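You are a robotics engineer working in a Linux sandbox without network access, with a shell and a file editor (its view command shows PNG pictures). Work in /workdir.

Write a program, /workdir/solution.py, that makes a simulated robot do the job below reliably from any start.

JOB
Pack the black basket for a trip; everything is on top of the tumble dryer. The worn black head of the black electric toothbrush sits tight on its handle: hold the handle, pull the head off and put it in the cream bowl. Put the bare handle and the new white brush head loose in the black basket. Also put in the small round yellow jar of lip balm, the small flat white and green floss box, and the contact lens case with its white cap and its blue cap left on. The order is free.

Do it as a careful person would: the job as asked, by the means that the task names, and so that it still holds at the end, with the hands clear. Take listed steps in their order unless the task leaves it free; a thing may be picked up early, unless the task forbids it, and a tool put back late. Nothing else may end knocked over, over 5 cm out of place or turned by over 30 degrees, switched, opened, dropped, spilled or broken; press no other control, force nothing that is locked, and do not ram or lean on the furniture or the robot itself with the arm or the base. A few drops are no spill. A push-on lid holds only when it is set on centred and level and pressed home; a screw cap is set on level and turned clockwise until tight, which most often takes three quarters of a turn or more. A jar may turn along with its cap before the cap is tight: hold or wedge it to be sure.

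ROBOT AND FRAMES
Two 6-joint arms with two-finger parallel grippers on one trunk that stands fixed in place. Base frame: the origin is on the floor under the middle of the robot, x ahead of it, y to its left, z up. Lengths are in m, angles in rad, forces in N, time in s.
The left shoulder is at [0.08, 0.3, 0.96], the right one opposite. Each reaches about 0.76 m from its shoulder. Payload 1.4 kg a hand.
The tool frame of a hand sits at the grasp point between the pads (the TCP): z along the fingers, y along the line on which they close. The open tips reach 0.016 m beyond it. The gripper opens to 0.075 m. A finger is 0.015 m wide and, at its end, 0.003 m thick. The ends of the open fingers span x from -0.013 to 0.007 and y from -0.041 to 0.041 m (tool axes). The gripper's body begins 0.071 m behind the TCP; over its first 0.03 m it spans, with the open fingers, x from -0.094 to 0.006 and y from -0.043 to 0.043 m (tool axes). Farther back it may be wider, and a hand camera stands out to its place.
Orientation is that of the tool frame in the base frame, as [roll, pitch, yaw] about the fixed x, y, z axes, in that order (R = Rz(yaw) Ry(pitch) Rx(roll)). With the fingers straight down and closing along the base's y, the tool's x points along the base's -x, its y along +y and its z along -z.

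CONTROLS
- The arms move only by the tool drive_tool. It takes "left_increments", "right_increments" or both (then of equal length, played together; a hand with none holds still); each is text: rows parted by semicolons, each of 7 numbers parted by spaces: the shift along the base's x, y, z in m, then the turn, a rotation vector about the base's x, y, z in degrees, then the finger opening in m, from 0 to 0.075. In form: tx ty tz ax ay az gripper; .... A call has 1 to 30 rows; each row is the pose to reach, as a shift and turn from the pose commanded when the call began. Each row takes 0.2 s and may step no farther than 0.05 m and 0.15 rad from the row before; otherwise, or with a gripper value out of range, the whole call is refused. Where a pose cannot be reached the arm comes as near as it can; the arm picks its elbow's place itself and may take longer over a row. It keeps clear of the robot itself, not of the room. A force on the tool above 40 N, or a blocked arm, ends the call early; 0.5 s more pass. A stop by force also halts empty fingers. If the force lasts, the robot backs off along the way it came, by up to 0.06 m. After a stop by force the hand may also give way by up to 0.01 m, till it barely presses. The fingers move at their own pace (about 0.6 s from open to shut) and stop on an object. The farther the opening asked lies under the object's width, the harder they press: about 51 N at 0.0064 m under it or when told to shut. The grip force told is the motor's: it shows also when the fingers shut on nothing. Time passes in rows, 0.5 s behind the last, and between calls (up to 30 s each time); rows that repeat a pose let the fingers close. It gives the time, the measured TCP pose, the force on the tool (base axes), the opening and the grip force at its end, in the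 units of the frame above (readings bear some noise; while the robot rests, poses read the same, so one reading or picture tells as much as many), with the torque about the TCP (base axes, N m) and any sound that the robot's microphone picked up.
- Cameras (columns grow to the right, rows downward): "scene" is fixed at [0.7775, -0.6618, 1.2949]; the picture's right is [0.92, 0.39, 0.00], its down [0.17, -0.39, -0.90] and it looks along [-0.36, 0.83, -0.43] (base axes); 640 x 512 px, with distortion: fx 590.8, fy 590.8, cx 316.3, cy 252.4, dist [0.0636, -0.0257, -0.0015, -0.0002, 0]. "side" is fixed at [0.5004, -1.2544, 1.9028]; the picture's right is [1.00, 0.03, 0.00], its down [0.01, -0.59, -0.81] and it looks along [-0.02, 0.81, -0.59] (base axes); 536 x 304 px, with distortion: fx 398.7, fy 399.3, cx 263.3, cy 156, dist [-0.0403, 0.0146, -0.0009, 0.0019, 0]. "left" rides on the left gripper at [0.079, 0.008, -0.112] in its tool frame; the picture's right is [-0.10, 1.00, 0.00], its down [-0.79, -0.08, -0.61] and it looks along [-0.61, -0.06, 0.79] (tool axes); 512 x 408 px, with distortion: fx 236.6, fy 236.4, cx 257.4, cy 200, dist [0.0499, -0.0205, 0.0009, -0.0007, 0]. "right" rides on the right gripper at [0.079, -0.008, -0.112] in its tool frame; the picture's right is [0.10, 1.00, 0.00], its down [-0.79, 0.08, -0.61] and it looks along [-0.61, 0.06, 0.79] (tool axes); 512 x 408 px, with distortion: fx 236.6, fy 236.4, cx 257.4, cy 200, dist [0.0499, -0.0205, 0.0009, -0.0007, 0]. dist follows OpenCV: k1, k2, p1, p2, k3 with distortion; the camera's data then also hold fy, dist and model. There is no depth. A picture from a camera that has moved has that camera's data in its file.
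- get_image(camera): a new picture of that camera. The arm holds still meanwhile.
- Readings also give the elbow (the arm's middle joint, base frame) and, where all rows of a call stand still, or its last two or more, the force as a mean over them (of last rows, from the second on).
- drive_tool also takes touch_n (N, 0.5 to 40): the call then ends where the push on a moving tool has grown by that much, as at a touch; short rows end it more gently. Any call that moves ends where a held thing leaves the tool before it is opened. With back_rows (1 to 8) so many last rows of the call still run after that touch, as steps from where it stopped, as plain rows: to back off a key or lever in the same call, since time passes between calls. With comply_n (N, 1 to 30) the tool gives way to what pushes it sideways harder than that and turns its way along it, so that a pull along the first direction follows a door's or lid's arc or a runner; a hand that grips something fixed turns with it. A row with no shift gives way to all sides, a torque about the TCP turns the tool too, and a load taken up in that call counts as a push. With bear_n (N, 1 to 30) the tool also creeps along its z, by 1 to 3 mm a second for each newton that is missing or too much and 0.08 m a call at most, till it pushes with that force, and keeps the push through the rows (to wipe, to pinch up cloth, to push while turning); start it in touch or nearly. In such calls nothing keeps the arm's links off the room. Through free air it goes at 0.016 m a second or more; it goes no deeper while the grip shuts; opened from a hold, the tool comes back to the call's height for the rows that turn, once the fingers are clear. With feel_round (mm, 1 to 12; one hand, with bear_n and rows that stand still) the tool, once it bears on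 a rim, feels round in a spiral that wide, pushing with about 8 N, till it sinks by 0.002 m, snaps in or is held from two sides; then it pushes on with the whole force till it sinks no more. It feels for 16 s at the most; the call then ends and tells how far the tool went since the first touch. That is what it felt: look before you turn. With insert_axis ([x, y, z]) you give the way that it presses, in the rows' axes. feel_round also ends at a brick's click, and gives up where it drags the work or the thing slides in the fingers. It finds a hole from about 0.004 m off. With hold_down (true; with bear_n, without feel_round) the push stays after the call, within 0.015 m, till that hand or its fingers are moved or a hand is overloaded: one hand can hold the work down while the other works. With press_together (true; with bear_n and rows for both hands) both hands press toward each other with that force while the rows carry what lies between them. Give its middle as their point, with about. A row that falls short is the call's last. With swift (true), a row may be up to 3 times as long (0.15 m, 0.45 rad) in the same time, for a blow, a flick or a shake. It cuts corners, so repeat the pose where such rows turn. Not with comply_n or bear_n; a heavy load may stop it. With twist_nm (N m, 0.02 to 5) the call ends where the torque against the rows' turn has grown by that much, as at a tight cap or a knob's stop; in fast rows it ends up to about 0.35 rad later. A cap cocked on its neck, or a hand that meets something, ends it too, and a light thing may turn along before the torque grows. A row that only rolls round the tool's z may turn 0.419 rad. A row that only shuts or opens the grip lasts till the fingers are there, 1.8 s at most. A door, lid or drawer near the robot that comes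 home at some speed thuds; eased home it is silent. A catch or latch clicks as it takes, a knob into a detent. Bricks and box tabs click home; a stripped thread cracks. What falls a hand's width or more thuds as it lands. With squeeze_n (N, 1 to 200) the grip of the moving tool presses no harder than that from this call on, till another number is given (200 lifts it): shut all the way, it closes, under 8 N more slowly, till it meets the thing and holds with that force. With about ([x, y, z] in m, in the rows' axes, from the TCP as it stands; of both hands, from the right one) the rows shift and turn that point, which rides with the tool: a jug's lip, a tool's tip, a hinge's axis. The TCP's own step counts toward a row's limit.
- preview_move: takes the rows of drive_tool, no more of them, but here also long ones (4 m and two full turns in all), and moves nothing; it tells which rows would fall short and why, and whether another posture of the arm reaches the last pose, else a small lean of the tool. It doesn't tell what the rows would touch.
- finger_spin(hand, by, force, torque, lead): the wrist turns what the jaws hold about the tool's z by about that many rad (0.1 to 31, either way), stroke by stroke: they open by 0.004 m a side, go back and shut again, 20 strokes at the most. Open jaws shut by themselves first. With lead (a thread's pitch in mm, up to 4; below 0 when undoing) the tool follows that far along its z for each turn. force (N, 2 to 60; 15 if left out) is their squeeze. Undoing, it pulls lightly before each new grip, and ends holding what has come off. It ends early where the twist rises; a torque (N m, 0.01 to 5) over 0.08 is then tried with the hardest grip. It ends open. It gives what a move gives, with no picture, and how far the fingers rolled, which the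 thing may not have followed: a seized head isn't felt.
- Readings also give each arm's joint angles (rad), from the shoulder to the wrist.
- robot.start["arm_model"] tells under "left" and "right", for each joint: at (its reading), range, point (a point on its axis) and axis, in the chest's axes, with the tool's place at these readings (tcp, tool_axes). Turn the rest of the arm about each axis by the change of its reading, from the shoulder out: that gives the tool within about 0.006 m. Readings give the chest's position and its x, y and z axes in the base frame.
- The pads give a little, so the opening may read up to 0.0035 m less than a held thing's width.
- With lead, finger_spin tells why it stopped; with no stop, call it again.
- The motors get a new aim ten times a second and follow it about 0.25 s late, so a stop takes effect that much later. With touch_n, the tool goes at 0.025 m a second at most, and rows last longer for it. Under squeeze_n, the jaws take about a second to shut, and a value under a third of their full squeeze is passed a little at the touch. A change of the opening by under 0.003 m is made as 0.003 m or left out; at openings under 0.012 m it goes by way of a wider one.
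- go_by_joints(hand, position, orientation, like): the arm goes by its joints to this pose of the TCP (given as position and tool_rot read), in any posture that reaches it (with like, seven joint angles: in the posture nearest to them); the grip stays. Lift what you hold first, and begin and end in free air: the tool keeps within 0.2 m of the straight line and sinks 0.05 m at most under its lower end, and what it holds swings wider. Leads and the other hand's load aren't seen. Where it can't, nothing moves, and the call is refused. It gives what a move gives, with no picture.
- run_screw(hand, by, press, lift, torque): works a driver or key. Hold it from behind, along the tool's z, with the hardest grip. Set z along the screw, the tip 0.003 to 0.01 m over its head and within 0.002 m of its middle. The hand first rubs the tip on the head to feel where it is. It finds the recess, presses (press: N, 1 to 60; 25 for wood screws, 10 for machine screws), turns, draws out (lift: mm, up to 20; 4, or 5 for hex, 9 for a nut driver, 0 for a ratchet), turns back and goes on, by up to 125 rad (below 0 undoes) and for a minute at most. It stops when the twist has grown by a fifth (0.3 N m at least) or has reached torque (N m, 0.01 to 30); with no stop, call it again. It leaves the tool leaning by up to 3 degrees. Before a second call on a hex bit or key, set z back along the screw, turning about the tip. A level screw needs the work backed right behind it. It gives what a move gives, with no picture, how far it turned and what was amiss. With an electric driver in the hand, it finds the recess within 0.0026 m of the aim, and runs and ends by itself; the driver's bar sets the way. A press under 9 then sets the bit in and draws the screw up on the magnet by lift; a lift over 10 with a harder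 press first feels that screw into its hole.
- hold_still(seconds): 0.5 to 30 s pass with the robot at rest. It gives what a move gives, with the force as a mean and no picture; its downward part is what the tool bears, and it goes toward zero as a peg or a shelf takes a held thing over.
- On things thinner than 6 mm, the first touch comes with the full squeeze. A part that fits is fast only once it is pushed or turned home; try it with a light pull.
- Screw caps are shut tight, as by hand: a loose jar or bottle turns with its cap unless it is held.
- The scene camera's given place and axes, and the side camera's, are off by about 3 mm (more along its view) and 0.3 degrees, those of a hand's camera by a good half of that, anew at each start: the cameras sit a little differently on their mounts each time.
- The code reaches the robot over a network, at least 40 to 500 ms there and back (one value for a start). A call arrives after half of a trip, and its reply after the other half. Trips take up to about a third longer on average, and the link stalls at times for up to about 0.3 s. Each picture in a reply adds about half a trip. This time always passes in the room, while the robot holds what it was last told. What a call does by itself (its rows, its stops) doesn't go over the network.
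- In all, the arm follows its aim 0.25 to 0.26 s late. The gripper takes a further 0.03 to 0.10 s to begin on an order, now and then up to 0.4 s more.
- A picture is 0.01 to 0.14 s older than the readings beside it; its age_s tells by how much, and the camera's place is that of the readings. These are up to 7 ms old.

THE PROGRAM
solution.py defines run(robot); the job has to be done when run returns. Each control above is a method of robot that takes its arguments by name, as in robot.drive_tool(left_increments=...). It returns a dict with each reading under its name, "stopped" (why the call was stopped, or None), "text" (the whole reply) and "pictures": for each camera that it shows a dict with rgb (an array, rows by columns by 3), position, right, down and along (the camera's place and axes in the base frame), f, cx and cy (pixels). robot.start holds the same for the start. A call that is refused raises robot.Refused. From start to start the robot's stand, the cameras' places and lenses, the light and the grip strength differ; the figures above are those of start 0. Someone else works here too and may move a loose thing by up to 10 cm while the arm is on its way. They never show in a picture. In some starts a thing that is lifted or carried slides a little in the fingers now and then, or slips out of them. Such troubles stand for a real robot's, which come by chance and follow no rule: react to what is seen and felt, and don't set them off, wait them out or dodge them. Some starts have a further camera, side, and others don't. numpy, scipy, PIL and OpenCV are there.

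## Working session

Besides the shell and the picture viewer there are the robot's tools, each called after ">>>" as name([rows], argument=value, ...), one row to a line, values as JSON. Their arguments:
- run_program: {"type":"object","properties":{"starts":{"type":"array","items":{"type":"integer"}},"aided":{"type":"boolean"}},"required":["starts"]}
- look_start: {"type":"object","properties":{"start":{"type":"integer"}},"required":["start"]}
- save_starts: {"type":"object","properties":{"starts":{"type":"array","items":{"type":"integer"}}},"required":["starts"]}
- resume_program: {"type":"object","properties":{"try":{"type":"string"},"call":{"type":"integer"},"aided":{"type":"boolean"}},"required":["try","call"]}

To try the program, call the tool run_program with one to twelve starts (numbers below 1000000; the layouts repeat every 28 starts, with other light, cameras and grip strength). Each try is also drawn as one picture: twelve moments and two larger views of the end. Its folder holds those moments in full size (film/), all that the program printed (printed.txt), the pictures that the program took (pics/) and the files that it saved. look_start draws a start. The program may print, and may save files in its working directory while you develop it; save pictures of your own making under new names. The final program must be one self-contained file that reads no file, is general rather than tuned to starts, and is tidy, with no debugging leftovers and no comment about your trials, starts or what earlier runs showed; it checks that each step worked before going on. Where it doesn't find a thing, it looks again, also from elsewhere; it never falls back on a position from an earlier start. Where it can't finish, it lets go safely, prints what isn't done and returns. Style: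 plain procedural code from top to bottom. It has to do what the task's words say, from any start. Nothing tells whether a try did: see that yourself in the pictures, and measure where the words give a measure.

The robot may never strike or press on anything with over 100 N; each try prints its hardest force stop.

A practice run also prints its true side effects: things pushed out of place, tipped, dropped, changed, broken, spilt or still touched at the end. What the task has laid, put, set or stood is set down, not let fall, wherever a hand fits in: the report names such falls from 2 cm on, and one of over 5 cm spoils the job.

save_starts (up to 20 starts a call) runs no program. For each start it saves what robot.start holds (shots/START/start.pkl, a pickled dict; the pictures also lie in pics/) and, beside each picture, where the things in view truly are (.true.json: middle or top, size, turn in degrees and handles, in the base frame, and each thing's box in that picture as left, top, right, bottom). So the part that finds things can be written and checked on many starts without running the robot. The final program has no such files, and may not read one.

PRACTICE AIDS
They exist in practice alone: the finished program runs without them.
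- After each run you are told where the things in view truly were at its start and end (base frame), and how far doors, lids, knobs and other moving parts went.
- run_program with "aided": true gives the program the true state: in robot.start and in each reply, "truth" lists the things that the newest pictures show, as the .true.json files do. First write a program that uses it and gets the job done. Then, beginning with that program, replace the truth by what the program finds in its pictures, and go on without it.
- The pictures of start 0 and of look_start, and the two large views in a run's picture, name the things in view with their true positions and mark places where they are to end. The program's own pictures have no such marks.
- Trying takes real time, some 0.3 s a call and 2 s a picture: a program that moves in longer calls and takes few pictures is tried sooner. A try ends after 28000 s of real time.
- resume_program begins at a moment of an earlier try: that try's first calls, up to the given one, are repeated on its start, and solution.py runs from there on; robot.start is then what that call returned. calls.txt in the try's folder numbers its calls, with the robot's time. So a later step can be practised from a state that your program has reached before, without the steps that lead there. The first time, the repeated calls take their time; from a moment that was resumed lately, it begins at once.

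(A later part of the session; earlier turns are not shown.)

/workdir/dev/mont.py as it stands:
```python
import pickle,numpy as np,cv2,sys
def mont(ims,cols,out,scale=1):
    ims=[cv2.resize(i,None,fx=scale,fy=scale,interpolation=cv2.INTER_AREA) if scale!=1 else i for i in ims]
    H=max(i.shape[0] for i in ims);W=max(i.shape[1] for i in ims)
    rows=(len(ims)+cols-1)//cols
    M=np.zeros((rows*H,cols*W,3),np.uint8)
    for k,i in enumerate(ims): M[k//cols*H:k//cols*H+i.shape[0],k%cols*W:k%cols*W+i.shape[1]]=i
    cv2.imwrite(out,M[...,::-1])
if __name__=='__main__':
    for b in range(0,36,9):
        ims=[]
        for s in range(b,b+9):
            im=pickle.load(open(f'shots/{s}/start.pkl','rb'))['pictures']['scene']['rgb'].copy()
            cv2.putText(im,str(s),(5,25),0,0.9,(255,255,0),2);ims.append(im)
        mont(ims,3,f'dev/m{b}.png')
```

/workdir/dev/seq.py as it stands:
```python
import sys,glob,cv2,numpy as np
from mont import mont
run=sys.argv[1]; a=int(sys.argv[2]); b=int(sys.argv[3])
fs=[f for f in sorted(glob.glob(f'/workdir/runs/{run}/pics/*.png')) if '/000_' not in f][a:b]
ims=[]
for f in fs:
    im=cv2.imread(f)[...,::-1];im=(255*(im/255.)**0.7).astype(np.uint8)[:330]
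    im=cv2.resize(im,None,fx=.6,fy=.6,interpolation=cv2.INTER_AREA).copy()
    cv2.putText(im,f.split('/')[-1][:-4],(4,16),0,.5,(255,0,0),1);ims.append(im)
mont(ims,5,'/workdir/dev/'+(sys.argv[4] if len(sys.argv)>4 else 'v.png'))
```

View /workdir/dev/v.png

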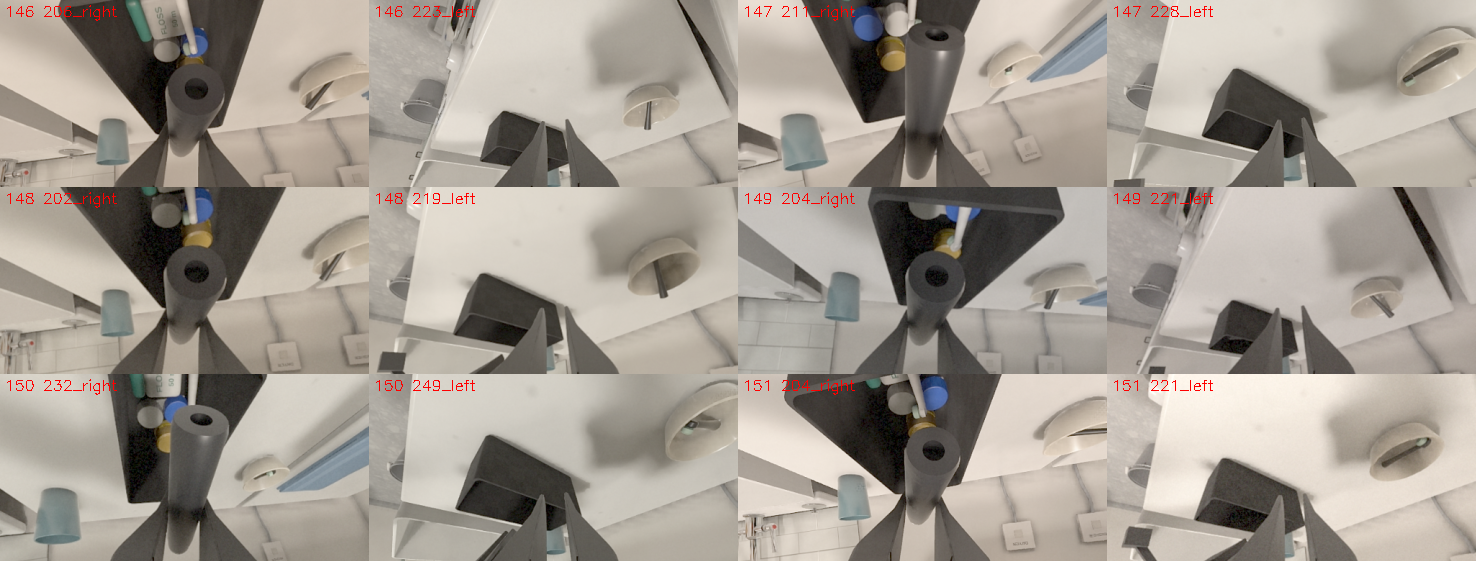

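>>> run_program(starts=[152,153,154,155,156,157,158,159,160,161,162,163])

```text
start 152: the program ran to its end; ended at 303 s after 197 calls; force stops 0; side effects: none; picture: runs/060_start152/film.png
truly, at the start (base frame, m): electric toothbrush middle [0.556, 0.12, 0.866], turned -90.0 degrees; black brush basket top [0.53, -0.02, 0.853], turned 0.0 degrees; lip balm jar middle [0.59, -0.13, 0.863], turned -90.0 degrees; sealed floss box middle [0.52, 0.22, 0.858], turned -90.0 degrees; contact lens case middle [0.5, -0.14, 0.856], turned 0.0 degrees; new brush head middle [0.569, -0.231, 0.856], turned 0.0 degrees; tumble dryer start button middle [0.354, -0.235, 0.76], slid to -0.0 (shut 0.0, open 0.002); tumble dryer water tank middle [0.428, 0.208, 0.768], slid to 0.0 (shut 0.0, open 0.2); washing machine start button middle [0.374, 0.395, 0.76], slid to -0.0 (shut 0.0, open 0.002); worn brush head middle [0.439, 0.12, 0.865], turned -90.0 degrees; white lens case cap middle [0.484, -0.14, 0.86], turned 0.0 degrees; blue lens case cap middle [0.516, -0.14, 0.86], turned 0.0 degrees; tumble dryer power button middle [0.354, -0.13, 0.76], slid to -0.0 (shut 0.0, open 0.002); washing machine power button middle [0.374, 0.5, 0.76], slid to -0.0 (shut 0.0, open 0.002); lather bowl middle [0.65, 0.22, 0.873], turned -90.0 degrees; blue hand towel middle [0.631, 0.485, 0.858], its own corners [[0.478, 0.384, 0.855], [0.778, 0.384, 0.854], [0.779, 0.392, 0.863], [0.481, 0.393, 0.864]], 58% lying open
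truly, at the end (base frame, m): electric toothbrush middle [0.541, -0.032, 0.891], turned 68.0 degrees; black brush basket top [0.53, -0.02, 0.853], turned 0.0 degrees; lip balm jar middle [0.581, 0.001, 0.867], turned -71.0 degrees; sealed floss box middle [0.509, -0.031, 0.862], turned -178.0 degrees; new brush head middle [0.534, -0.002, 0.876], turned 141.0 degrees; tumble dryer start button middle [0.354, -0.235, 0.76], slid to -0.0 (shut 0.0, open 0.002); tumble dryer power button middle [0.354, -0.13, 0.76], slid to -0.0 (shut 0.0, open 0.002); blue hand towel middle [0.631, 0.485, 0.858], its own corners [[0.478, 0.384, 0.855], [0.778, 0.384, 0.854], [0.779, 0.392, 0.863], [0.481, 0.393, 0.864]], 58% lying open; worn brush head middle [0.65, 0.23, 0.882], turned -87.0 degrees; lather bowl middle [0.65, 0.22, 0.873], turned -92.0 degrees; blue lens case cap middle [0.503, -0.007, 0.883], turned 89.0 degrees; black brush basket middle [0.53, -0.02, 0.895], turned 0.0 degrees; tumble dryer program dial middle [0.346, 0.025, 0.776], turned to 0.0 degrees (shut 0.0, open 315.0)
truly, parts that move: tumble dryer start button slides from 0 (shut) to 2 (open) mm: -0 at the start, -0 to -0 on the way, -0 at the end; tumble dryer water tank slides from 0 (shut) to 200 (open) mm: 0 at the start, 0 to 0 on the way, 0 at the end; washing machine start button slides from 0 (shut) to 2 (open) mm: -0 at the start, -0 to -0 on the way, -0 at the end; tumble dryer power button slides from 0 (shut) to 2 (open) mm: -0 at the start, -0 to -0 on the way, -0 at the end; washing machine power button slides from 0 (shut) to 2 (open) mm: -0 at the start, -0 to -0 on the way, -0 at the end; tumble dryer program dial turns from 0 (shut) to 315 (open) degrees: 0 at the start, 0 to 0 on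 the way, 0 at the end; washing machine program dial turns from 0 (shut) to 315 (open) degrees: 0 at the start, 0 to 0 on the way, 0 at the end; toothbrush power button slides from 0 (shut) to 3 (open) mm: -0 at the start, -0 to -0 on the way, -0 at the end

start 153: the program ran to its end; ended at 313 s after 198 calls; force stops 0; side effects: none; picture: runs/060_start153/film.png
truly, at the start (base frame, m): electric toothbrush middle [0.506, 0.22, 0.866], turned -90.0 degrees; black brush basket top [0.48, 0.08, 0.853], turned 0.0 degrees; lip balm jar middle [0.54, -0.03, 0.863], turned -90.0 degrees; sealed floss box middle [0.47, 0.32, 0.858], turned -90.0 degrees; contact lens case middle [0.45, -0.04, 0.856], turned 0.0 degrees; new brush head middle [0.519, -0.131, 0.856], turned 0.0 degrees; worn brush head middle [0.389, 0.22, 0.865], turned -90.0 degrees; tumble dryer water tank middle [0.378, 0.308, 0.768], slid to 0.0 (shut 0.0, open 0.2); lather bowl middle [0.6, 0.32, 0.873], turned -90.0 degrees; tumble dryer start button middle [0.304, -0.135, 0.76], slid to -0.0 (shut 0.0, open 0.002); tumble dryer program dial middle [0.296, 0.125, 0.776], turned to 0.0 degrees (shut 0.0, open 315.0); black brush basket middle [0.48, 0.08, 0.895], turned 0.0 degrees; washing machine start button middle [0.324, 0.495, 0.76], slid to -0.0 (shut 0.0, open 0.002); white lens case cap middle [0.434, -0.04, 0.86], turned 0.0 degrees; blue lens case cap middle [0.466, -0.04, 0.86], turned 0.0 degrees; tumble dryer power button middle [0.304, -0.03, 0.76], slid to -0.0 (shut 0.0, open 0.002)
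truly, at the end (base frame, m): electric toothbrush middle [0.471, 0.093, 0.888], turned 102.0 degrees; lip balm jar middle [0.52, 0.094, 0.867], turned -82.0 degrees; sealed floss box middle [0.448, 0.069, 0.862], turned -178.0 degrees; new brush head middle [0.456, 0.11, 0.869], turned -40.0 degrees; tumble dryer water tank middle [0.378, 0.308, 0.768], slid to 0.0 (shut 0.0, open 0.2); worn brush head middle [0.596, 0.325, 0.883], turned 18.0 degrees; lather bowl middle [0.601, 0.32, 0.873], turned -91.0 degrees; tumble dryer start button middle [0.304, -0.135, 0.76], slid to -0.0 (shut 0.0, open 0.002); tumble dryer program dial middle [0.296, 0.125, 0.776], turned to 0.0 degrees (shut 0.0, open 315.0); blue lens case cap middle [0.488, 0.101, 0.864], turned 88.0 degrees; black brush basket middle [0.48, 0.08, 0.895], turned 0.0 degrees; blue hand towel middle [0.581, 0.585, 0.858], its own corners [[0.428, 0.484, 0.855], [0.728, 0.484, 0.854], [0.729, 0.492, 0.863], [0.431, 0.493, 0.864]], 58% lying open; tumble dryer power button middle [0.304, -0.03, 0.76], slid to -0.0 (shut 0.0, open 0.002)
truly, parts that move: tumble dryer water tank slides from 0 (shut) to 200 (open) mm: 0 at the start, 0 to 0 on the way, 0 at the end; tumble dryer start button slides from 0 (shut) to 2 (open) mm: -0 at the start, -0 to -0 on the way, -0 at the end; tumble dryer program dial turns from 0 (shut) to 315 (open) degrees: 0 at the start, 0 to 0 on the way, 0 at the end; washing machine start button slides from 0 (shut) to 2 (open) mm: -0 at the start, -0 to -0 on the way, -0 at the end; tumble dryer power button slides from 0 (shut) to 2 (open) mm: -0 at the start, -0 to -0 on the way, -0 at the end; toothbrush power button slides from 0 (shut) to 3 (open) mm: -0 at the start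, -0 to -0 on the way, -0 at the end

start 154: the program ran to its end; ended at 351 s after 200 calls; force stops 0; side effects: none; picture: runs/060_start154/film.png
truly, at the start (base frame, m): electric toothbrush middle [0.506, 0.17, 0.866], turned -90.0 degrees; black brush basket top [0.48, 0.03, 0.853], turned 0.0 degrees; lip balm jar middle [0.54, -0.08, 0.863], turned -90.0 degrees; sealed floss box middle [0.47, 0.27, 0.858], turned -90.0 degrees; contact lens case middle [0.45, -0.09, 0.856], turned 0.0 degrees; new brush head middle [0.519, -0.181, 0.856], turned 0.0 degrees; tumble dryer water tank middle [0.378, 0.258, 0.768], slid to 0.0 (shut 0.0, open 0.2); worn brush head middle [0.389, 0.17, 0.865], turned -90.0 degrees; lather bowl middle [0.6, 0.27, 0.873], turned -90.0 degrees; washing machine start button middle [0.324, 0.445, 0.76], slid to -0.0 (shut 0.0, open 0.002); white lens case cap middle [0.434, -0.09, 0.86], turned 0.0 degrees; blue lens case cap middle [0.466, -0.09, 0.86], turned 0.0 degrees; tumble dryer program dial middle [0.296, 0.075, 0.776], turned to 0.0 degrees (shut 0.0, open 315.0); black brush basket middle [0.48, 0.03, 0.895], turned 0.0 degrees; blue hand towel middle [0.581, 0.535, 0.858], its own corners [[0.428, 0.434, 0.855], [0.728, 0.434, 0.854], [0.729, 0.442, 0.863], [0.431, 0.443, 0.864]], 58% lying open; tooth mug middle [0.7, -0.15, 0.898], turned -90.0 degrees
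truly, at the end (base frame, m): electric toothbrush middle [0.487, 0.03, 0.894], turned 76.0 degrees; black brush basket top [0.478, 0.03, 0.853], turned 0.0 degrees; lip balm jar middle [0.527, 0.037, 0.867], turned -85.0 degrees; sealed floss box middle [0.45, 0.021, 0.862], turned -179.0 degrees; new brush head middle [0.459, 0.036, 0.876], turned 89.0 degrees; tumble dryer water tank middle [0.378, 0.258, 0.768], slid to 0.0 (shut 0.0, open 0.2); tumble dryer start button middle [0.304, -0.185, 0.76], slid to -0.0 (shut 0.0, open 0.002); worn brush head middle [0.606, 0.276, 0.882], turned 112.0 degrees; lather bowl middle [0.6, 0.27, 0.873], turned -90.0 degrees; blue hand towel middle [0.581, 0.535, 0.858], its own corners [[0.428, 0.434, 0.855], [0.728, 0.434, 0.854], [0.729, 0.442, 0.863], [0.431, 0.443, 0.864]], 58% lying open; tumble dryer program dial middle [0.296, 0.075, 0.776], turned to 0.0 degrees (shut 0.0, open 315.0); tumble dryer power button middle [0.304, -0.08, 0.76], slid to -0.0 (shut 0.0, open 0.002); blue lens case cap middle [0.492, 0.045, 0.864], turned 84.0 degrees; black brush basket middle [0.478, 0.03, 0.895], turned 0.0 degrees; white lens case cap middle [0.489, 0.013, 0.864], turned 84.0 degrees; washing machine program dial middle [0.316, 0.705, 0.776], turned to 0.0 degrees (shut 0.0, open 315.0)
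truly, parts that move: tumble dryer water tank slides from 0 (shut) to 200 (open) mm: 0 at the start, 0 to 0 on the way, 0 at the end; washing machine start button slides from 0 (shut) to 2 (open) mm: -0 at the start, -0 to -0 on the way, -0 at the end; tumble dryer program dial turns from 0 (shut) to 315 (open) degrees: 0 at the start, 0 to 0 on the way, 0 at the end; washing machine program dial turns from 0 (shut) to 315 (open) degrees: 0 at the start, 0 to 0 on the way, 0 at the end; tumble dryer door turns from 0 (shut) to 130 (open) degrees: 0 at the start, 0 to 0 on the way, 0 at the end; toothbrush power button slides from 0 (shut) to 3 (open) mm: -0 at the start, -0 to -0 on the way, -0 at the end; tumble dryer start button slides from 0 (shut) to 2 (open) mm: -0 at the start, -0 to -0 on the way, -0 at the end; tumble dryer power button slides from 0 (shut) to 2 (open) mm: -0 at the start, -0 to -0 on the way, -0 at the end

start 155: the program ran to its end; ended at 370 s after 219 calls; force stops 0; side effects: none; picture: runs/060_start155/film.png
truly, at the start (base frame, m): electric toothbrush middle [0.556, 0.12, 0.866], turned -90.0 degrees; black brush basket top [0.53, -0.02, 0.853], turned 0.0 degrees; lip balm jar middle [0.59, -0.13, 0.863], turned -90.0 degrees; sealed floss box middle [0.52, 0.22, 0.858], turned -90.0 degrees; contact lens case middle [0.5, -0.14, 0.856], turned 0.0 degrees; new brush head middle [0.569, -0.231, 0.856], turned 0.0 degrees; tumble dryer start button middle [0.354, -0.235, 0.76], slid to -0.0 (shut 0.0, open 0.002); tumble dryer water tank middle [0.428, 0.208, 0.768], slid to 0.0 (shut 0.0, open 0.2); washing machine start button middle [0.374, 0.395, 0.76], slid to -0.0 (shut 0.0, open 0.002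); white lens case cap middle [0.484, -0.14, 0.86], turned 0.0 degrees; worn brush head middle [0.439, 0.12, 0.865], turned -90.0 degrees; blue lens case cap middle [0.516, -0.14, 0.86], turned 0.0 degrees; tumble dryer power button middle [0.354, -0.13, 0.76], slid to -0.0 (shut 0.0, open 0.002); washing machine power button middle [0.374, 0.5, 0.76], slid to -0.0 (shut 0.0, open 0.002); lather bowl middle [0.65, 0.22, 0.873], turned -90.0 degrees; tumble dryer program dial middle [0.346, 0.025, 0.776], turned to 0.0 degrees (shut 0.0, open 315.0)
truly, at the end (base frame, m): electric toothbrush middle [0.54, -0.032, 0.889], turned 57.0 degrees; black brush basket top [0.53, -0.02, 0.853], turned 0.0 degrees; lip balm jar middle [0.57, 0.001, 0.867], turned -71.0 degrees; sealed floss box middle [0.512, -0.028, 0.862], turned -178.0 degrees; new brush head middle [0.5, -0.011, 0.89], turned 107.0 degrees; tumble dryer start button middle [0.354, -0.235, 0.76], slid to -0.0 (shut 0.0, open 0.002); tumble dryer water tank middle [0.428, 0.208, 0.768], slid to 0.0 (shut 0.0, open 0.2); tumble dryer power button middle [0.354, -0.13, 0.76], slid to -0.0 (shut 0.0, open 0.002); blue hand towel middle [0.631, 0.485, 0.858], its own corners [[0.478, 0.384, 0.855], [0.778, 0.384, 0.854], [0.779, 0.392, 0.863], [0.481, 0.393, 0.864]], 58% lying open; white lens case cap middle [0.493, -0.043, 0.88], turned 85.0 degrees; worn brush head middle [0.651, 0.214, 0.884], turned 111.0 degrees; lather bowl middle [0.65, 0.22, 0.873], turned -90.0 degrees; blue lens case cap middle [0.495, -0.011, 0.88], turned 85.0 degrees; tumble dryer program dial middle [0.346, 0.025, 0.776], turned to 0.0 degrees (shut 0.0, open 315.0); black brush basket middle [0.53, -0.02, 0.895], turned 0.0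 degrees
truly, parts that move: tumble dryer start button slides from 0 (shut) to 2 (open) mm: -0 at the start, -0 to -0 on the way, -0 at the end; tumble dryer water tank slides from 0 (shut) to 200 (open) mm: 0 at the start, 0 to 0 on the way, 0 at the end; washing machine start button slides from 0 (shut) to 2 (open) mm: -0 at the start, -0 to -0 on the way, -0 at the end; tumble dryer power button slides from 0 (shut) to 2 (open) mm: -0 at the start, -0 to -0 on the way, -0 at the end; washing machine power button slides from 0 (shut) to 2 (open) mm: -0 at the start, -0 to -0 on the way, -0 at the end; tumble dryer program dial turns from 0 (shut) to 315 (open) degrees: 0 at the start, 0 to 0 on the way, 0 at the end; tumble dryer door turns from 0 (shut) to 130 (open) degrees: 0 at the start, 0 to 0 on the way, 0 at the end; toothbrush power button slides from 0 (shut) to 3 (open) mm: -0 at the start, -0 to -0 on the way, -0 at the end

start 156: the program ran to its end; ended at 319 s after 195 calls; force stops 0; side effects: none; picture: runs/060_start156/film.png
truly, at the start (base frame, m): electric toothbrush middle [0.506, 0.22, 0.866], turned -90.0 degrees; black brush basket top [0.48, 0.08, 0.853], turned 0.0 degrees; lip balm jar middle [0.54, -0.03, 0.863], turned -90.0 degrees; sealed floss box middle [0.47, 0.32, 0.858], turned -90.0 degrees; contact lens case middle [0.45, -0.04, 0.856], turned 0.0 degrees; new brush head middle [0.519, -0.131, 0.856], turned 0.0 degrees; worn brush head middle [0.389, 0.22, 0.865], turned -90.0 degrees; tumble dryer water tank middle [0.378, 0.308, 0.768], slid to 0.0 (shut 0.0, open 0.2); lather bowl middle [0.6, 0.32, 0.873], turned -90.0 degrees; tumble dryer program dial middle [0.296, 0.125, 0.776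], turned to 0.0 degrees (shut 0.0, open 315.0); black brush basket middle [0.48, 0.08, 0.895], turned 0.0 degrees; washing machine start button middle [0.324, 0.495, 0.76], slid to -0.0 (shut 0.0, open 0.002); white lens case cap middle [0.434, -0.04, 0.86], turned 0.0 degrees; blue lens case cap middle [0.466, -0.04, 0.86], turned 0.0 degrees; blue hand towel middle [0.581, 0.585, 0.858], its own corners [[0.428, 0.484, 0.855], [0.728, 0.484, 0.854], [0.729, 0.492, 0.863], [0.431, 0.493, 0.864]], 58% lying open; tooth mug middle [0.7, -0.1, 0.898], turned -90.0 degrees
truly, at the end (base frame, m): electric toothbrush middle [0.473, 0.093, 0.889], turned 101.0 degrees; black brush basket top [0.479, 0.081, 0.853], turned 0.0 degrees; lip balm jar middle [0.526, 0.089, 0.867], turned -83.0 degrees; sealed floss box middle [0.448, 0.073, 0.862], turned -179.0 degrees; new brush head middle [0.452, 0.108, 0.87], turned -98.0 degrees; tumble dryer water tank middle [0.378, 0.308, 0.768], slid to 0.0 (shut 0.0, open 0.2); worn brush head middle [0.592, 0.322, 0.88], turned -59.0 degrees; lather bowl middle [0.6, 0.32, 0.873], turned -90.0 degrees; tumble dryer program dial middle [0.296, 0.125, 0.776], turned to 0.0 degrees (shut 0.0, open 315.0); tumble dryer start button middle [0.304, -0.135, 0.76], slid to -0.0 (shut 0.0, open 0.002); blue lens case cap middle [0.494, 0.1, 0.864], turned 82.0 degrees; black brush basket middle [0.479, 0.081, 0.895], turned 0.0 degrees; white lens case cap middle [0.489, 0.068, 0.864], turned 82.0 degrees; blue hand towel middle [0.581, 0.585, 0.858], its own corners [[0.428, 0.484, 0.855], [0.728, 0.484, 0.854], [0.729, 0.492, 0.863], [0.431, 0.493, 0.864]], 58% lying open
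truly, parts that move: tumble dryer water tank slides from 0 (shut) to 200 (open) mm: 0 at the start, 0 to 0 on the way, 0 at the end; tumble dryer program dial turns from 0 (shut) to 315 (open) degrees: 0 at the start, 0 to 0 on the way, 0 at the end; washing machine start button slides from 0 (shut) to 2 (open) mm: -0 at the start, -0 to -0 on the way, -0 at the end; tumble dryer power button slides from 0 (shut) to 2 (open) mm: -0 at the start, -0 to -0 on the way, -0 at the end; tumble dryer start button slides from 0 (shut) to 2 (open) mm: -0 at the start, -0 to -0 on the way, -0 at the end

start 157: the program ran to its end; ended at 373 s after 199 calls; force stops 0; side effects: none; picture: runs/060_start157/film.png
truly, at the start (base frame, m): electric toothbrush middle [0.506, 0.17, 0.866], turned -90.0 degrees; black brush basket top [0.48, 0.03, 0.853], turned 0.0 degrees; lip balm jar middle [0.54, -0.08, 0.863], turned -90.0 degrees; sealed floss box middle [0.47, 0.27, 0.858], turned -90.0 degrees; contact lens case middle [0.45, -0.09, 0.856], turned 0.0 degrees; new brush head middle [0.519, -0.181, 0.856], turned 0.0 degrees; tumble dryer water tank middle [0.378, 0.258, 0.768], slid to 0.0 (shut 0.0, open 0.2); worn brush head middle [0.389, 0.17, 0.865], turned -90.0 degrees; tumble dryer start button middle [0.304, -0.185, 0.76], slid to -0.0 (shut 0.0, open 0.002); lather bowl middle [0.6, 0.27, 0.873], turned -90.0 degrees; washing machine start button middle [0.324, 0.445, 0.76], slid to -0.0 (shut 0.0, open 0.002); white lens case cap middle [0.434, -0.09, 0.86], turned 0.0 degrees; blue lens case cap middle [0.466, -0.09, 0.86], turned 0.0 degrees; tumble dryer program dial middle [0.296, 0.075, 0.776], turned to 0.0 degrees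 (shut 0.0, open 315.0); black brush basket middle [0.48, 0.03, 0.895], turned 0.0 degrees; blue hand towel middle [0.581, 0.535, 0.858], its own corners [[0.428, 0.434, 0.855], [0.728, 0.434, 0.854], [0.729, 0.442, 0.863], [0.431, 0.443, 0.864]], 58% lying open
truly, at the end (base frame, m): electric toothbrush middle [0.49, 0.018, 0.884], turned 83.0 degrees; black brush basket top [0.481, 0.03, 0.853], turned 0.0 degrees; lip balm jar middle [0.537, 0.051, 0.867], turned -85.0 degrees; sealed floss box middle [0.449, 0.02, 0.862], turned 180.0 degrees; new brush head middle [0.459, 0.048, 0.869], turned 4.0 degrees; tumble dryer water tank middle [0.378, 0.258, 0.768], slid to 0.0 (shut 0.0, open 0.2); tumble dryer start button middle [0.304, -0.185, 0.76], slid to -0.0 (shut 0.0, open 0.002); lather bowl middle [0.6, 0.27, 0.873], turned -90.0 degrees; worn brush head middle [0.615, 0.279, 0.882], turned -139.0 degrees; blue hand towel middle [0.581, 0.535, 0.858], its own corners [[0.428, 0.434, 0.855], [0.728, 0.434, 0.854], [0.729, 0.442, 0.863], [0.431, 0.443, 0.864]], 58% lying open; tumble dryer program dial middle [0.296, 0.075, 0.776], turned to 0.0 degrees (shut 0.0, open 315.0); blue lens case cap middle [0.495, 0.049, 0.864], turned 90.0 degrees; tumble dryer power button middle [0.304, -0.08, 0.76], slid to -0.0 (shut 0.0, open 0.002); black brush basket middle [0.481, 0.03, 0.895], turned 0.0 degrees; white lens case cap middle [0.495, 0.017, 0.864], turned 90.0 degrees; washing machine program dial middle [0.316, 0.705, 0.776], turned to 0.0 degrees (shut 0.0, open 315.0)
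truly, parts that move: tumble dryer water tank slides from 0 (shut) to 200 (open) mm: 0 at the start, 0 to 0 on the way, 0 at the end; tumble dryer start button slides from 0 (shut) to 2 (open) mm: -0 at the start, -0 to -0 on the way, -0 at the end; washing machine start button slides from 0 (shut) to 2 (open) mm: -0 at the start, -0 to -0 on the way, -0 at the end; tumble dryer program dial turns from 0 (shut) to 315 (open) degrees: 0 at the start, 0 to 0 on the way, 0 at the end; tumble dryer power button slides from 0 (shut) to 2 (open) mm: -0 at the start, -0 to -0 on the way, -0 at the end; washing machine program dial turns from 0 (shut) to 315 (open) degrees: 0 at the start, 0 to 0 on the way, 0 at the end; tumble dryer door turns from 0 (shut) to 130 (open) degrees: 0 at the start, 0 to 0 on the way, 0 at the end; toothbrush power button slides from 0 (shut) to 3 (open) mm: -0 at the start, -0 to -0 on the way, -0 at the end

start 158: the program ran to its end; ended at 377 s after 196 calls; force stops 0; side effects: none; picture: runs/060_start158/film.png
truly, at the start (base frame, m): electric toothbrush middle [0.556, 0.12, 0.866], turned -90.0 degrees; black brush basket top [0.53, -0.02, 0.853], turned 0.0 degrees; lip balm jar middle [0.59, -0.13, 0.863], turned -90.0 degrees; sealed floss box middle [0.52, 0.22, 0.858], turned -90.0 degrees; contact lens case middle [0.5, -0.14, 0.856], turned 0.0 degrees; new brush head middle [0.569, -0.231, 0.856], turned 0.0 degrees; tumble dryer start button middle [0.354, -0.235, 0.76], slid to -0.0 (shut 0.0, open 0.002); tumble dryer water tank middle [0.428, 0.208, 0.768], slid to 0.0 (shut 0.0, open 0.2); washing machine start button middle [0.374, 0.395, 0.76], slid to -0.0 (shut 0.0, open 0.002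); white lens case cap middle [0.484, -0.14, 0.86], turned 0.0 degrees; worn brush head middle [0.439, 0.12, 0.865], turned -90.0 degrees; blue lens case cap middle [0.516, -0.14, 0.86], turned 0.0 degrees; tumble dryer power button middle [0.354, -0.13, 0.76], slid to -0.0 (shut 0.0, open 0.002); washing machine power button middle [0.374, 0.5, 0.76], slid to -0.0 (shut 0.0, open 0.002); lather bowl middle [0.65, 0.22, 0.873], turned -90.0 degrees; blue hand towel middle [0.631, 0.485, 0.858], its own corners [[0.478, 0.384, 0.855], [0.778, 0.384, 0.854], [0.779, 0.392, 0.863], [0.481, 0.393, 0.864]], 58% lying open
truly, at the end (base frame, m): electric toothbrush middle [0.533, -0.03, 0.884], turned 80.0 degrees; black brush basket top [0.53, -0.021, 0.853], turned 0.0 degrees; lip balm jar middle [0.586, -0.006, 0.867], turned -76.0 degrees; sealed floss box middle [0.507, -0.024, 0.862], turned -178.0 degrees; new brush head middle [0.504, -0.005, 0.877], turned -90.0 degrees; tumble dryer start button middle [0.354, -0.235, 0.76], slid to -0.0 (shut 0.0, open 0.002); tumble dryer power button middle [0.354, -0.13, 0.76], slid to -0.0 (shut 0.0, open 0.002); blue hand towel middle [0.631, 0.485, 0.858], its own corners [[0.478, 0.384, 0.855], [0.778, 0.384, 0.854], [0.779, 0.392, 0.863], [0.481, 0.393, 0.864]], 58% lying open; lather bowl middle [0.65, 0.22, 0.873], turned -90.0 degrees; worn brush head middle [0.662, 0.213, 0.881], turned 163.0 degrees; tumble dryer program dial middle [0.346, 0.025, 0.776], turned to 0.0 degrees (shut 0.0, open 315.0); black brush basket middle [0.53, -0.021, 0.895], turned 0.0 degrees
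truly, parts that move: tumble dryer start button slides from 0 (shut) to 2 (open) mm: -0 at the start, -0 to -0 on the way, -0 at the end; tumble dryer water tank slides from 0 (shut) to 200 (open) mm: 0 at the start, 0 to 0 on the way, 0 at the end; washing machine start button slides from 0 (shut) to 2 (open) mm: -0 at the start, -0 to -0 on the way, -0 at the end; tumble dryer power button slides from 0 (shut) to 2 (open) mm: -0 at the start, -0 to -0 on the way, -0 at the end; washing machine power button slides from 0 (shut) to 2 (open) mm: -0 at the start, -0 to -0 on the way, -0 at the end; tumble dryer program dial turns from 0 (shut) to 315 (open) degrees: 0 at the start, 0 to 0 on the way, 0 at the end; tumble dryer door turns from 0 (shut) to 130 (open) degrees: 0 at the start, 0 to 0 on the way, 0 at the end; toothbrush power button slides from 0 (shut) to 3 (open) mm: -0 at the start, -0 to -0 on the way, -0 at the end

start 159: the program ran to its end; ended at 334 s after 210 calls; force stops 0; side effects: none; picture: runs/060_start159/film.png
truly, at the start (base frame, m): electric toothbrush middle [0.506, 0.22, 0.866], turned -90.0 degrees; black brush basket top [0.48, 0.08, 0.853], turned 0.0 degrees; lip balm jar middle [0.54, -0.03, 0.863], turned -90.0 degrees; sealed floss box middle [0.47, 0.32, 0.858], turned -90.0 degrees; contact lens case middle [0.45, -0.04, 0.856], turned 0.0 degrees; new brush head middle [0.519, -0.131, 0.856], turned 0.0 degrees; worn brush head middle [0.389, 0.22, 0.865], turned -90.0 degrees; tumble dryer water tank middle [0.378, 0.308, 0.768], slid to 0.0 (shut 0.0, open 0.2); lather bowl middle [0.6, 0.32, 0.873], turned -90.0 degrees; tumble dryer program dial middle [0.296, 0.125, 0.776], turned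 to 0.0 degrees (shut 0.0, open 315.0); black brush basket middle [0.48, 0.08, 0.895], turned 0.0 degrees; washing machine start button middle [0.324, 0.495, 0.76], slid to -0.0 (shut 0.0, open 0.002); white lens case cap middle [0.434, -0.04, 0.86], turned 0.0 degrees; blue lens case cap middle [0.466, -0.04, 0.86], turned 0.0 degrees; blue hand towel middle [0.581, 0.585, 0.858], its own corners [[0.428, 0.484, 0.855], [0.728, 0.484, 0.854], [0.729, 0.492, 0.863], [0.431, 0.493, 0.864]], 58% lying open; tooth mug middle [0.7, -0.1, 0.898], turned -90.0 degrees
truly, at the end (base frame, m): electric toothbrush middle [0.484, 0.091, 0.894], turned 89.0 degrees; lip balm jar middle [0.526, 0.095, 0.867], turned -76.0 degrees; sealed floss box middle [0.444, 0.071, 0.862], turned -178.0 degrees; new brush head middle [0.45, 0.098, 0.877], turned -76.0 degrees; tumble dryer water tank middle [0.378, 0.308, 0.768], slid to 0.0 (shut 0.0, open 0.2); worn brush head middle [0.595, 0.315, 0.881], turned 16.0 degrees; lather bowl middle [0.6, 0.32, 0.873], turned -90.0 degrees; tumble dryer program dial middle [0.296, 0.125, 0.776], turned to 0.0 degrees (shut 0.0, open 315.0); tumble dryer start button middle [0.304, -0.135, 0.76], slid to -0.0 (shut 0.0, open 0.002); blue lens case cap middle [0.49, 0.098, 0.864], turned 84.0 degrees; black brush basket middle [0.48, 0.08, 0.895], turned 0.0 degrees; white lens case cap middle [0.487, 0.066, 0.864], turned 84.0 degrees; blue hand towel middle [0.581, 0.585, 0.858], its own corners [[0.428, 0.484, 0.855], [0.728, 0.484, 0.854], [0.729, 0.492, 0.863], [0.431, 0.493, 0.864]], 58% lying open
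truly, parts that move: tumble dryer water tank slides from 0 (shut) to 200 (open) mm: 0 at the start, 0 to 0 on the way, 0 at the end; tumble dryer program dial turns from 0 (shut) to 315 (open) degrees: 0 at the start, 0 to 0 on the way, 0 at the end; washing machine start button slides from 0 (shut) to 2 (open) mm: -0 at the start, -0 to -0 on the way, -0 at the end; tumble dryer power button slides from 0 (shut) to 2 (open) mm: -0 at the start, -0 to -0 on the way, -0 at the end; tumble dryer start button slides from 0 (shut) to 2 (open) mm: -0 at the start, -0 to -0 on the way, -0 at the end

start 160: the program ran to its end; ended at 366 s after 197 calls; force stops 0; side effects: none; picture: runs/060_start160/film.png
truly, at the start (base frame, m): electric toothbrush middle [0.506, 0.17, 0.866], turned -90.0 degrees; black brush basket top [0.48, 0.03, 0.853], turned 0.0 degrees; lip balm jar middle [0.54, -0.08, 0.863], turned -90.0 degrees; sealed floss box middle [0.47, 0.27, 0.858], turned -90.0 degrees; contact lens case middle [0.45, -0.09, 0.856], turned 0.0 degrees; new brush head middle [0.519, -0.181, 0.856], turned 0.0 degrees; tumble dryer water tank middle [0.378, 0.258, 0.768], slid to 0.0 (shut 0.0, open 0.2); worn brush head middle [0.389, 0.17, 0.865], turned -90.0 degrees; tumble dryer start button middle [0.304, -0.185, 0.76], slid to -0.0 (shut 0.0, open 0.002); washing machine start button middle [0.324, 0.445, 0.76], slid to -0.0 (shut 0.0, open 0.002); lather bowl middle [0.6, 0.27, 0.873], turned -90.0 degrees; white lens case cap middle [0.434, -0.09, 0.86], turned 0.0 degrees; blue lens case cap middle [0.466, -0.09, 0.86], turned 0.0 degrees; tumble dryer power button middle [0.304, -0.08, 0.76], slid to -0.0 (shut 0.0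, open 0.002); tumble dryer program dial middle [0.296, 0.075, 0.776], turned to 0.0 degrees (shut 0.0, open 315.0); black brush basket middle [0.48, 0.03, 0.895], turned 0.0 degrees
truly, at the end (base frame, m): electric toothbrush middle [0.495, 0.002, 0.884], turned -88.0 degrees; black brush basket top [0.484, 0.03, 0.853], turned 0.0 degrees; lip balm jar middle [0.525, 0.04, 0.867], turned -80.0 degrees; sealed floss box middle [0.449, 0.022, 0.862], turned 180.0 degrees; new brush head middle [0.459, 0.031, 0.876], turned 87.0 degrees; washing machine start button middle [0.324, 0.445, 0.76], slid to -0.0 (shut 0.0, open 0.002); tumble dryer water tank middle [0.378, 0.258, 0.768], slid to 0.0 (shut 0.0, open 0.2); tumble dryer start button middle [0.304, -0.185, 0.76], slid to -0.0 (shut 0.0, open 0.002); washing machine power button middle [0.324, 0.55, 0.76], slid to -0.0 (shut 0.0, open 0.002); worn brush head middle [0.598, 0.277, 0.882], turned -86.0 degrees; lather bowl middle [0.6, 0.27, 0.873], turned -90.0 degrees; blue hand towel middle [0.581, 0.535, 0.858], its own corners [[0.428, 0.434, 0.855], [0.728, 0.434, 0.854], [0.729, 0.442, 0.863], [0.431, 0.443, 0.864]], 58% lying open; tumble dryer power button middle [0.304, -0.08, 0.76], slid to -0.0 (shut 0.0, open 0.002); tumble dryer program dial middle [0.296, 0.075, 0.776], turned to 0.0 degrees (shut 0.0, open 315.0); blue lens case cap middle [0.487, 0.044, 0.866], turned 90.0 degrees; black brush basket middle [0.484, 0.03, 0.895], turned 0.0 degrees
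truly, parts that move: tumble dryer water tank slides from 0 (shut) to 200 (open) mm: 0 at the start, 0 to 0 on the way, 0 at the end; tumble dryer start button slides from 0 (shut) to 2 (open) mm: -0 at the start, -0 to -0 on the way, -0 at the end; washing machine start button slides from 0 (shut) to 2 (open) mm: -0 at the start, -0 to -0 on the way, -0 at the end; tumble dryer power button slides from 0 (shut) to 2 (open) mm: -0 at the start, -0 to -0 on the way, -0 at the end; tumble dryer program dial turns from 0 (shut) to 315 (open) degrees: 0 at the start, 0 to 0 on the way, 0 at the end; toothbrush power button slides from 0 (shut) to 3 (open) mm: -0 at the start, -0 to -0 on the way, -0 at the end; washing machine power button slides from 0 (shut) to 2 (open) mm: -0 at the start, -0 to -0 on the way, -0 at the end

start 161: the program ran to its end; ended at 317 s after 203 calls; force stops 0; side effects: none; picture: runs/060_start161/film.png
truly, at the start (base frame, m): electric toothbrush middle [0.556, 0.12, 0.866], turned -90.0 degrees; black brush basket top [0.53, -0.02, 0.853], turned 0.0 degrees; lip balm jar middle [0.59, -0.13, 0.863], turned -90.0 degrees; sealed floss box middle [0.52, 0.22, 0.858], turned -90.0 degrees; contact lens case middle [0.5, -0.14, 0.856], turned 0.0 degrees; new brush head middle [0.569, -0.231, 0.856], turned 0.0 degrees; tumble dryer start button middle [0.354, -0.235, 0.76], slid to -0.0 (shut 0.0, open 0.002); tumble dryer water tank middle [0.428, 0.208, 0.768], slid to 0.0 (shut 0.0, open 0.2); washing machine start button middle [0.374, 0.395, 0.76], slid to -0.0 (shut 0.0, open 0.002); white lens case cap middle [0.484, -0.14, 0.86], turned 0.0 degrees; worn brush head middle [0.439, 0.12, 0.865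], turned -90.0 degrees; blue lens case cap middle [0.516, -0.14, 0.86], turned 0.0 degrees; tumble dryer power button middle [0.354, -0.13, 0.76], slid to -0.0 (shut 0.0, open 0.002); washing machine power button middle [0.374, 0.5, 0.76], slid to -0.0 (shut 0.0, open 0.002); lather bowl middle [0.65, 0.22, 0.873], turned -90.0 degrees; blue hand towel middle [0.631, 0.485, 0.858], its own corners [[0.478, 0.384, 0.855], [0.778, 0.384, 0.854], [0.779, 0.392, 0.863], [0.481, 0.393, 0.864]], 58% lying open
truly, at the end (base frame, m): electric toothbrush middle [0.531, -0.028, 0.884], turned -105.0 degrees; lip balm jar middle [0.574, -0.001, 0.867], turned -71.0 degrees; sealed floss box middle [0.507, -0.033, 0.862], turned -178.0 degrees; new brush head middle [0.487, 0.002, 0.865], turned -69.0 degrees; tumble dryer start button middle [0.354, -0.235, 0.76], slid to -0.0 (shut 0.0, open 0.002); tumble dryer power button middle [0.354, -0.13, 0.76], slid to -0.0 (shut 0.0, open 0.002); blue hand towel middle [0.631, 0.485, 0.858], its own corners [[0.478, 0.384, 0.855], [0.778, 0.384, 0.854], [0.779, 0.392, 0.863], [0.481, 0.393, 0.864]], 58% lying open; worn brush head middle [0.65, 0.224, 0.884], turned -29.0 degrees; lather bowl middle [0.649, 0.22, 0.873], turned -89.0 degrees; blue lens case cap middle [0.54, 0.004, 0.864], turned 96.0 degrees; black brush basket middle [0.53, -0.02, 0.895], turned 0.0 degrees
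truly, parts that move: tumble dryer start button slides from 0 (shut) to 2 (open) mm: -0 at the start, -0 to -0 on the way, -0 at the end; tumble dryer water tank slides from 0 (shut) to 200 (open) mm: 0 at the start, 0 to 0 on the way, 0 at the end; washing machine start button slides from 0 (shut) to 2 (open) mm: -0 at the start, -0 to -0 on the way, -0 at the end; tumble dryer power button slides from 0 (shut) to 2 (open) mm: -0 at the start, -0 to -0 on the way, -0 at the end; washing machine power button slides from 0 (shut) to 2 (open) mm: -0 at the start, -0 to -0 on the way, -0 at the end; tumble dryer program dial turns from 0 (shut) to 315 (open) degrees: 0 at the start, 0 to 0 on the way, 0 at the end; tumble dryer door turns from 0 (shut) to 130 (open) degrees: 0 at the start, 0 to 0 on the way, 0 at the end; toothbrush power button slides from 0 (shut) to 3 (open) mm: -0 at the start, -0 to -0 on the way, -0 at the end

start 162: the program ran to its end; ended at 324 s after 203 calls; force stops 0; side effects: none; picture: runs/060_start162/film.png
truly, at the start (base frame, m): electric toothbrush middle [0.506, 0.22, 0.866], turned -90.0 degrees; black brush basket top [0.48, 0.08, 0.853], turned 0.0 degrees; lip balm jar middle [0.54, -0.03, 0.863], turned -90.0 degrees; sealed floss box middle [0.47, 0.32, 0.858], turned -90.0 degrees; new brush head middle [0.519, -0.131, 0.856], turned 0.0 degrees; worn brush head middle [0.389, 0.22, 0.865], turned -90.0 degrees; tumble dryer water tank middle [0.378, 0.308, 0.768], slid to 0.0 (shut 0.0, open 0.2); lather bowl middle [0.6, 0.32, 0.873], turned -90.0 degrees; tumble dryer start button middle [0.304, -0.135, 0.76], slid to -0.0 (shut 0.0, open 0.002); tumble dryer program dial middle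 [0.296, 0.125, 0.776], turned to 0.0 degrees (shut 0.0, open 315.0); black brush basket middle [0.48, 0.08, 0.895], turned 0.0 degrees; washing machine start button middle [0.324, 0.495, 0.76], slid to -0.0 (shut 0.0, open 0.002); white lens case cap middle [0.434, -0.04, 0.86], turned 0.0 degrees; blue lens case cap middle [0.466, -0.04, 0.86], turned 0.0 degrees; blue hand towel middle [0.581, 0.585, 0.858], its own corners [[0.428, 0.484, 0.855], [0.728, 0.484, 0.854], [0.729, 0.492, 0.863], [0.431, 0.493, 0.864]], 58% lying open; tooth mug middle [0.7, -0.1, 0.898], turned -90.0 degrees
truly, at the end (base frame, m): electric toothbrush middle [0.481, 0.076, 0.884], turned 79.0 degrees; black brush basket top [0.48, 0.08, 0.853], turned 0.0 degrees; lip balm jar middle [0.531, 0.098, 0.867], turned -105.0 degrees; sealed floss box middle [0.442, 0.071, 0.862], turned -178.0 degrees; new brush head middle [0.456, 0.112, 0.871], turned -106.0 degrees; tumble dryer water tank middle [0.378, 0.308, 0.768], slid to 0.0 (shut 0.0, open 0.2); lather bowl middle [0.6, 0.32, 0.873], turned -90.0 degrees; worn brush head middle [0.613, 0.313, 0.881], turned 163.0 degrees; blue lens case cap middle [0.49, 0.103, 0.864], turned 88.0 degrees; tumble dryer program dial middle [0.296, 0.125, 0.776], turned to 0.0 degrees (shut 0.0, open 315.0); black brush basket middle [0.48, 0.08, 0.895], turned 0.0 degrees; tumble dryer start button middle [0.304, -0.135, 0.76], slid to -0.0 (shut 0.0, open 0.002); white lens case cap middle [0.489, 0.071, 0.864], turned 88.0 degrees; blue hand towel middle [0.581, 0.585, 0.858], its own corners [[0.428, 0.484, 0.855], [0.728, 0.484, 0.854], [0.729, 0.492, 0.863], [0.431, 0.493, 0.864]], 58% lying open
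truly, parts that move: tumble dryer water tank slides from 0 (shut) to 200 (open) mm: 0 at the start, 0 to 0 on the way, 0 at the end; tumble dryer start button slides from 0 (shut) to 2 (open) mm: -0 at the start, -0 to -0 on the way, -0 at the end; tumble dryer program dial turns from 0 (shut) to 315 (open) degrees: 0 at the start, 0 to 0 on the way, 0 at the end; washing machine start button slides from 0 (shut) to 2 (open) mm: -0 at the start, -0 to -0 on the way, -0 at the end; tumble dryer power button slides from 0 (shut) to 2 (open) mm: -0 at the start, -0 to -0 on the way, -0 at the end; tumble dryer door turns from 0 (shut) to 130 (open) degrees: 0 at the start, 0 to 0 on the way, 0 at the end; toothbrush power button slides from 0 (shut) to 3 (open) mm: -0 at the start, -0 to -0 on the way, -0 at the end

start 163: the program ran to its end; ended at 359 s after 196 calls; force stops 0; side effects: none; picture: runs/060_start163/film.png
truly, at the start (base frame, m): electric toothbrush middle [0.506, 0.17, 0.866], turned -90.0 degrees; black brush basket top [0.48, 0.03, 0.853], turned 0.0 degrees; lip balm jar middle [0.54, -0.08, 0.863], turned -90.0 degrees; sealed floss box middle [0.47, 0.27, 0.858], turned -90.0 degrees; contact lens case middle [0.45, -0.09, 0.856], turned 0.0 degrees; new brush head middle [0.519, -0.181, 0.856], turned 0.0 degrees; tumble dryer water tank middle [0.378, 0.258, 0.768], slid to 0.0 (shut 0.0, open 0.2); worn brush head middle [0.389, 0.17, 0.865], turned -90.0 degrees; tumble dryer start button middle [0.304, -0.185, 0.76], slid to -0.0 (shut 0.0, open 0.002); washing machine start button middle [0.324, 0.445, 0.76], slid to -0.0 (shut 0.0, open 0.002); lather bowl middle [0.6, 0.27, 0.873], turned -90.0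 degrees; white lens case cap middle [0.434, -0.09, 0.86], turned 0.0 degrees; blue lens case cap middle [0.466, -0.09, 0.86], turned 0.0 degrees; tumble dryer power button middle [0.304, -0.08, 0.76], slid to -0.0 (shut 0.0, open 0.002); tumble dryer program dial middle [0.296, 0.075, 0.776], turned to 0.0 degrees (shut 0.0, open 315.0); black brush basket middle [0.48, 0.03, 0.895], turned 0.0 degrees
truly, at the end (base frame, m): electric toothbrush middle [0.488, 0.018, 0.884], turned 88.0 degrees; black brush basket top [0.48, 0.03, 0.853], turned 0.0 degrees; lip balm jar middle [0.528, 0.048, 0.867], turned -84.0 degrees; sealed floss box middle [0.444, 0.023, 0.862], turned -180.0 degrees; new brush head middle [0.458, 0.063, 0.87], turned -96.0 degrees; washing machine start button middle [0.324, 0.445, 0.76], slid to -0.0 (shut 0.0, open 0.002); tumble dryer water tank middle [0.378, 0.258, 0.768], slid to 0.0 (shut 0.0, open 0.2); tumble dryer start button middle [0.304, -0.185, 0.76], slid to -0.0 (shut 0.0, open 0.002); washing machine power button middle [0.324, 0.55, 0.76], slid to -0.0 (shut 0.0, open 0.002); worn brush head middle [0.604, 0.286, 0.884], turned 44.0 degrees; lather bowl middle [0.6, 0.27, 0.873], turned -90.0 degrees; blue hand towel middle [0.581, 0.535, 0.858], its own corners [[0.428, 0.434, 0.855], [0.728, 0.434, 0.854], [0.729, 0.442, 0.863], [0.431, 0.443, 0.864]], 58% lying open; tumble dryer power button middle [0.304, -0.08, 0.76], slid to -0.0 (shut 0.0, open 0.002); tumble dryer program dial middle [0.296, 0.075, 0.776], turned to 0.0 degrees (shut 0.0, open 315.0); black brush basket middle [0.48, 0.03, 0.895], turned 0.0 degrees; blue lens case cap middle [0.494, 0.045, 0.864], turned 83.0 degrees
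truly, parts that move: tumble dryer water tank slides from 0 (shut) to 200 (open) mm: 0 at the start, 0 to 0 on the way, 0 at the end; tumble dryer start button slides from 0 (shut) to 2 (open) mm: -0 at the start, -0 to -0 on the way, -0 at the end; washing machine start button slides from 0 (shut) to 2 (open) mm: -0 at the start, -0 to -0 on the way, -0 at the end; tumble dryer power button slides from 0 (shut) to 2 (open) mm: -0 at the start, -0 to -0 on the way, -0 at the end; tumble dryer program dial turns from 0 (shut) to 315 (open) degrees: 0 at the start, 0 to 0 on the way, 0 at the end; washing machine power button slides from 0 (shut) to 2 (open) mm: -0 at the start, -0 to -0 on the way, -0 at the end; toothbrush power button slides from 0 (shut) to 3 (open) mm: -0 at the start, -0 to -0 on the way, -0 at the end
```

```bash
cd /workdir && for s in $(seq 152 163); do echo -n "$s:[$(cat runs/060_start$s/printed.txt | tr '\n' ' ')]$(ls runs/060_start$s/pics/*.png | grep -v /000_ | wc -l) "; done; echo; for s in $(seq 140 151); do echo -n "$s:$(ls runs/059_start$s/pics/*.png | grep -v /000_ | wc -l) "; done; cmp solution.py dev/final_v12.py && cmp solution.py runs/060_start163/solution.py && echo same; cd dev && python - <<'E'
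import glob,cv2,numpy as np
from mont import mont
ims=[]
for s in range(152,164):
    fs=sorted(glob.glob(f'/workdir/runs/060_start{s}/pics/*.png'))
    f=fs[-7]
    im=cv2.imread(f)[...,::-1];im=(255*(im/255.)**0.5).astype(np.uint8)[:200]
    im=cv2.resize(im,None,fx=.72,fy=.72,interpolation=cv2.INTER_AREA).copy()
    cv2.putText(im,f'{s} '+f.split('/')[-1][:-4],(4,16),0,.5,(255,0,0),1);ims.append(im)
mont(ims,4,'/workdir/dev/v.png')
E
python seq.py 060_start155 6 -6 v2.png; python seq.py 060_start159 6 -6 v3.png
```

```text
152:[]25 153:[]25 154:[]25 155:[]30 156:[]25 157:[]26 158:[]25 159:[]27 160:[]25 161:[]26 162:[]27 163:[]25 
140:25 141:30 142:25 143:26 144:27 145:25 146:26 147:26 148:25 149:25 150:30 151:25 same
```

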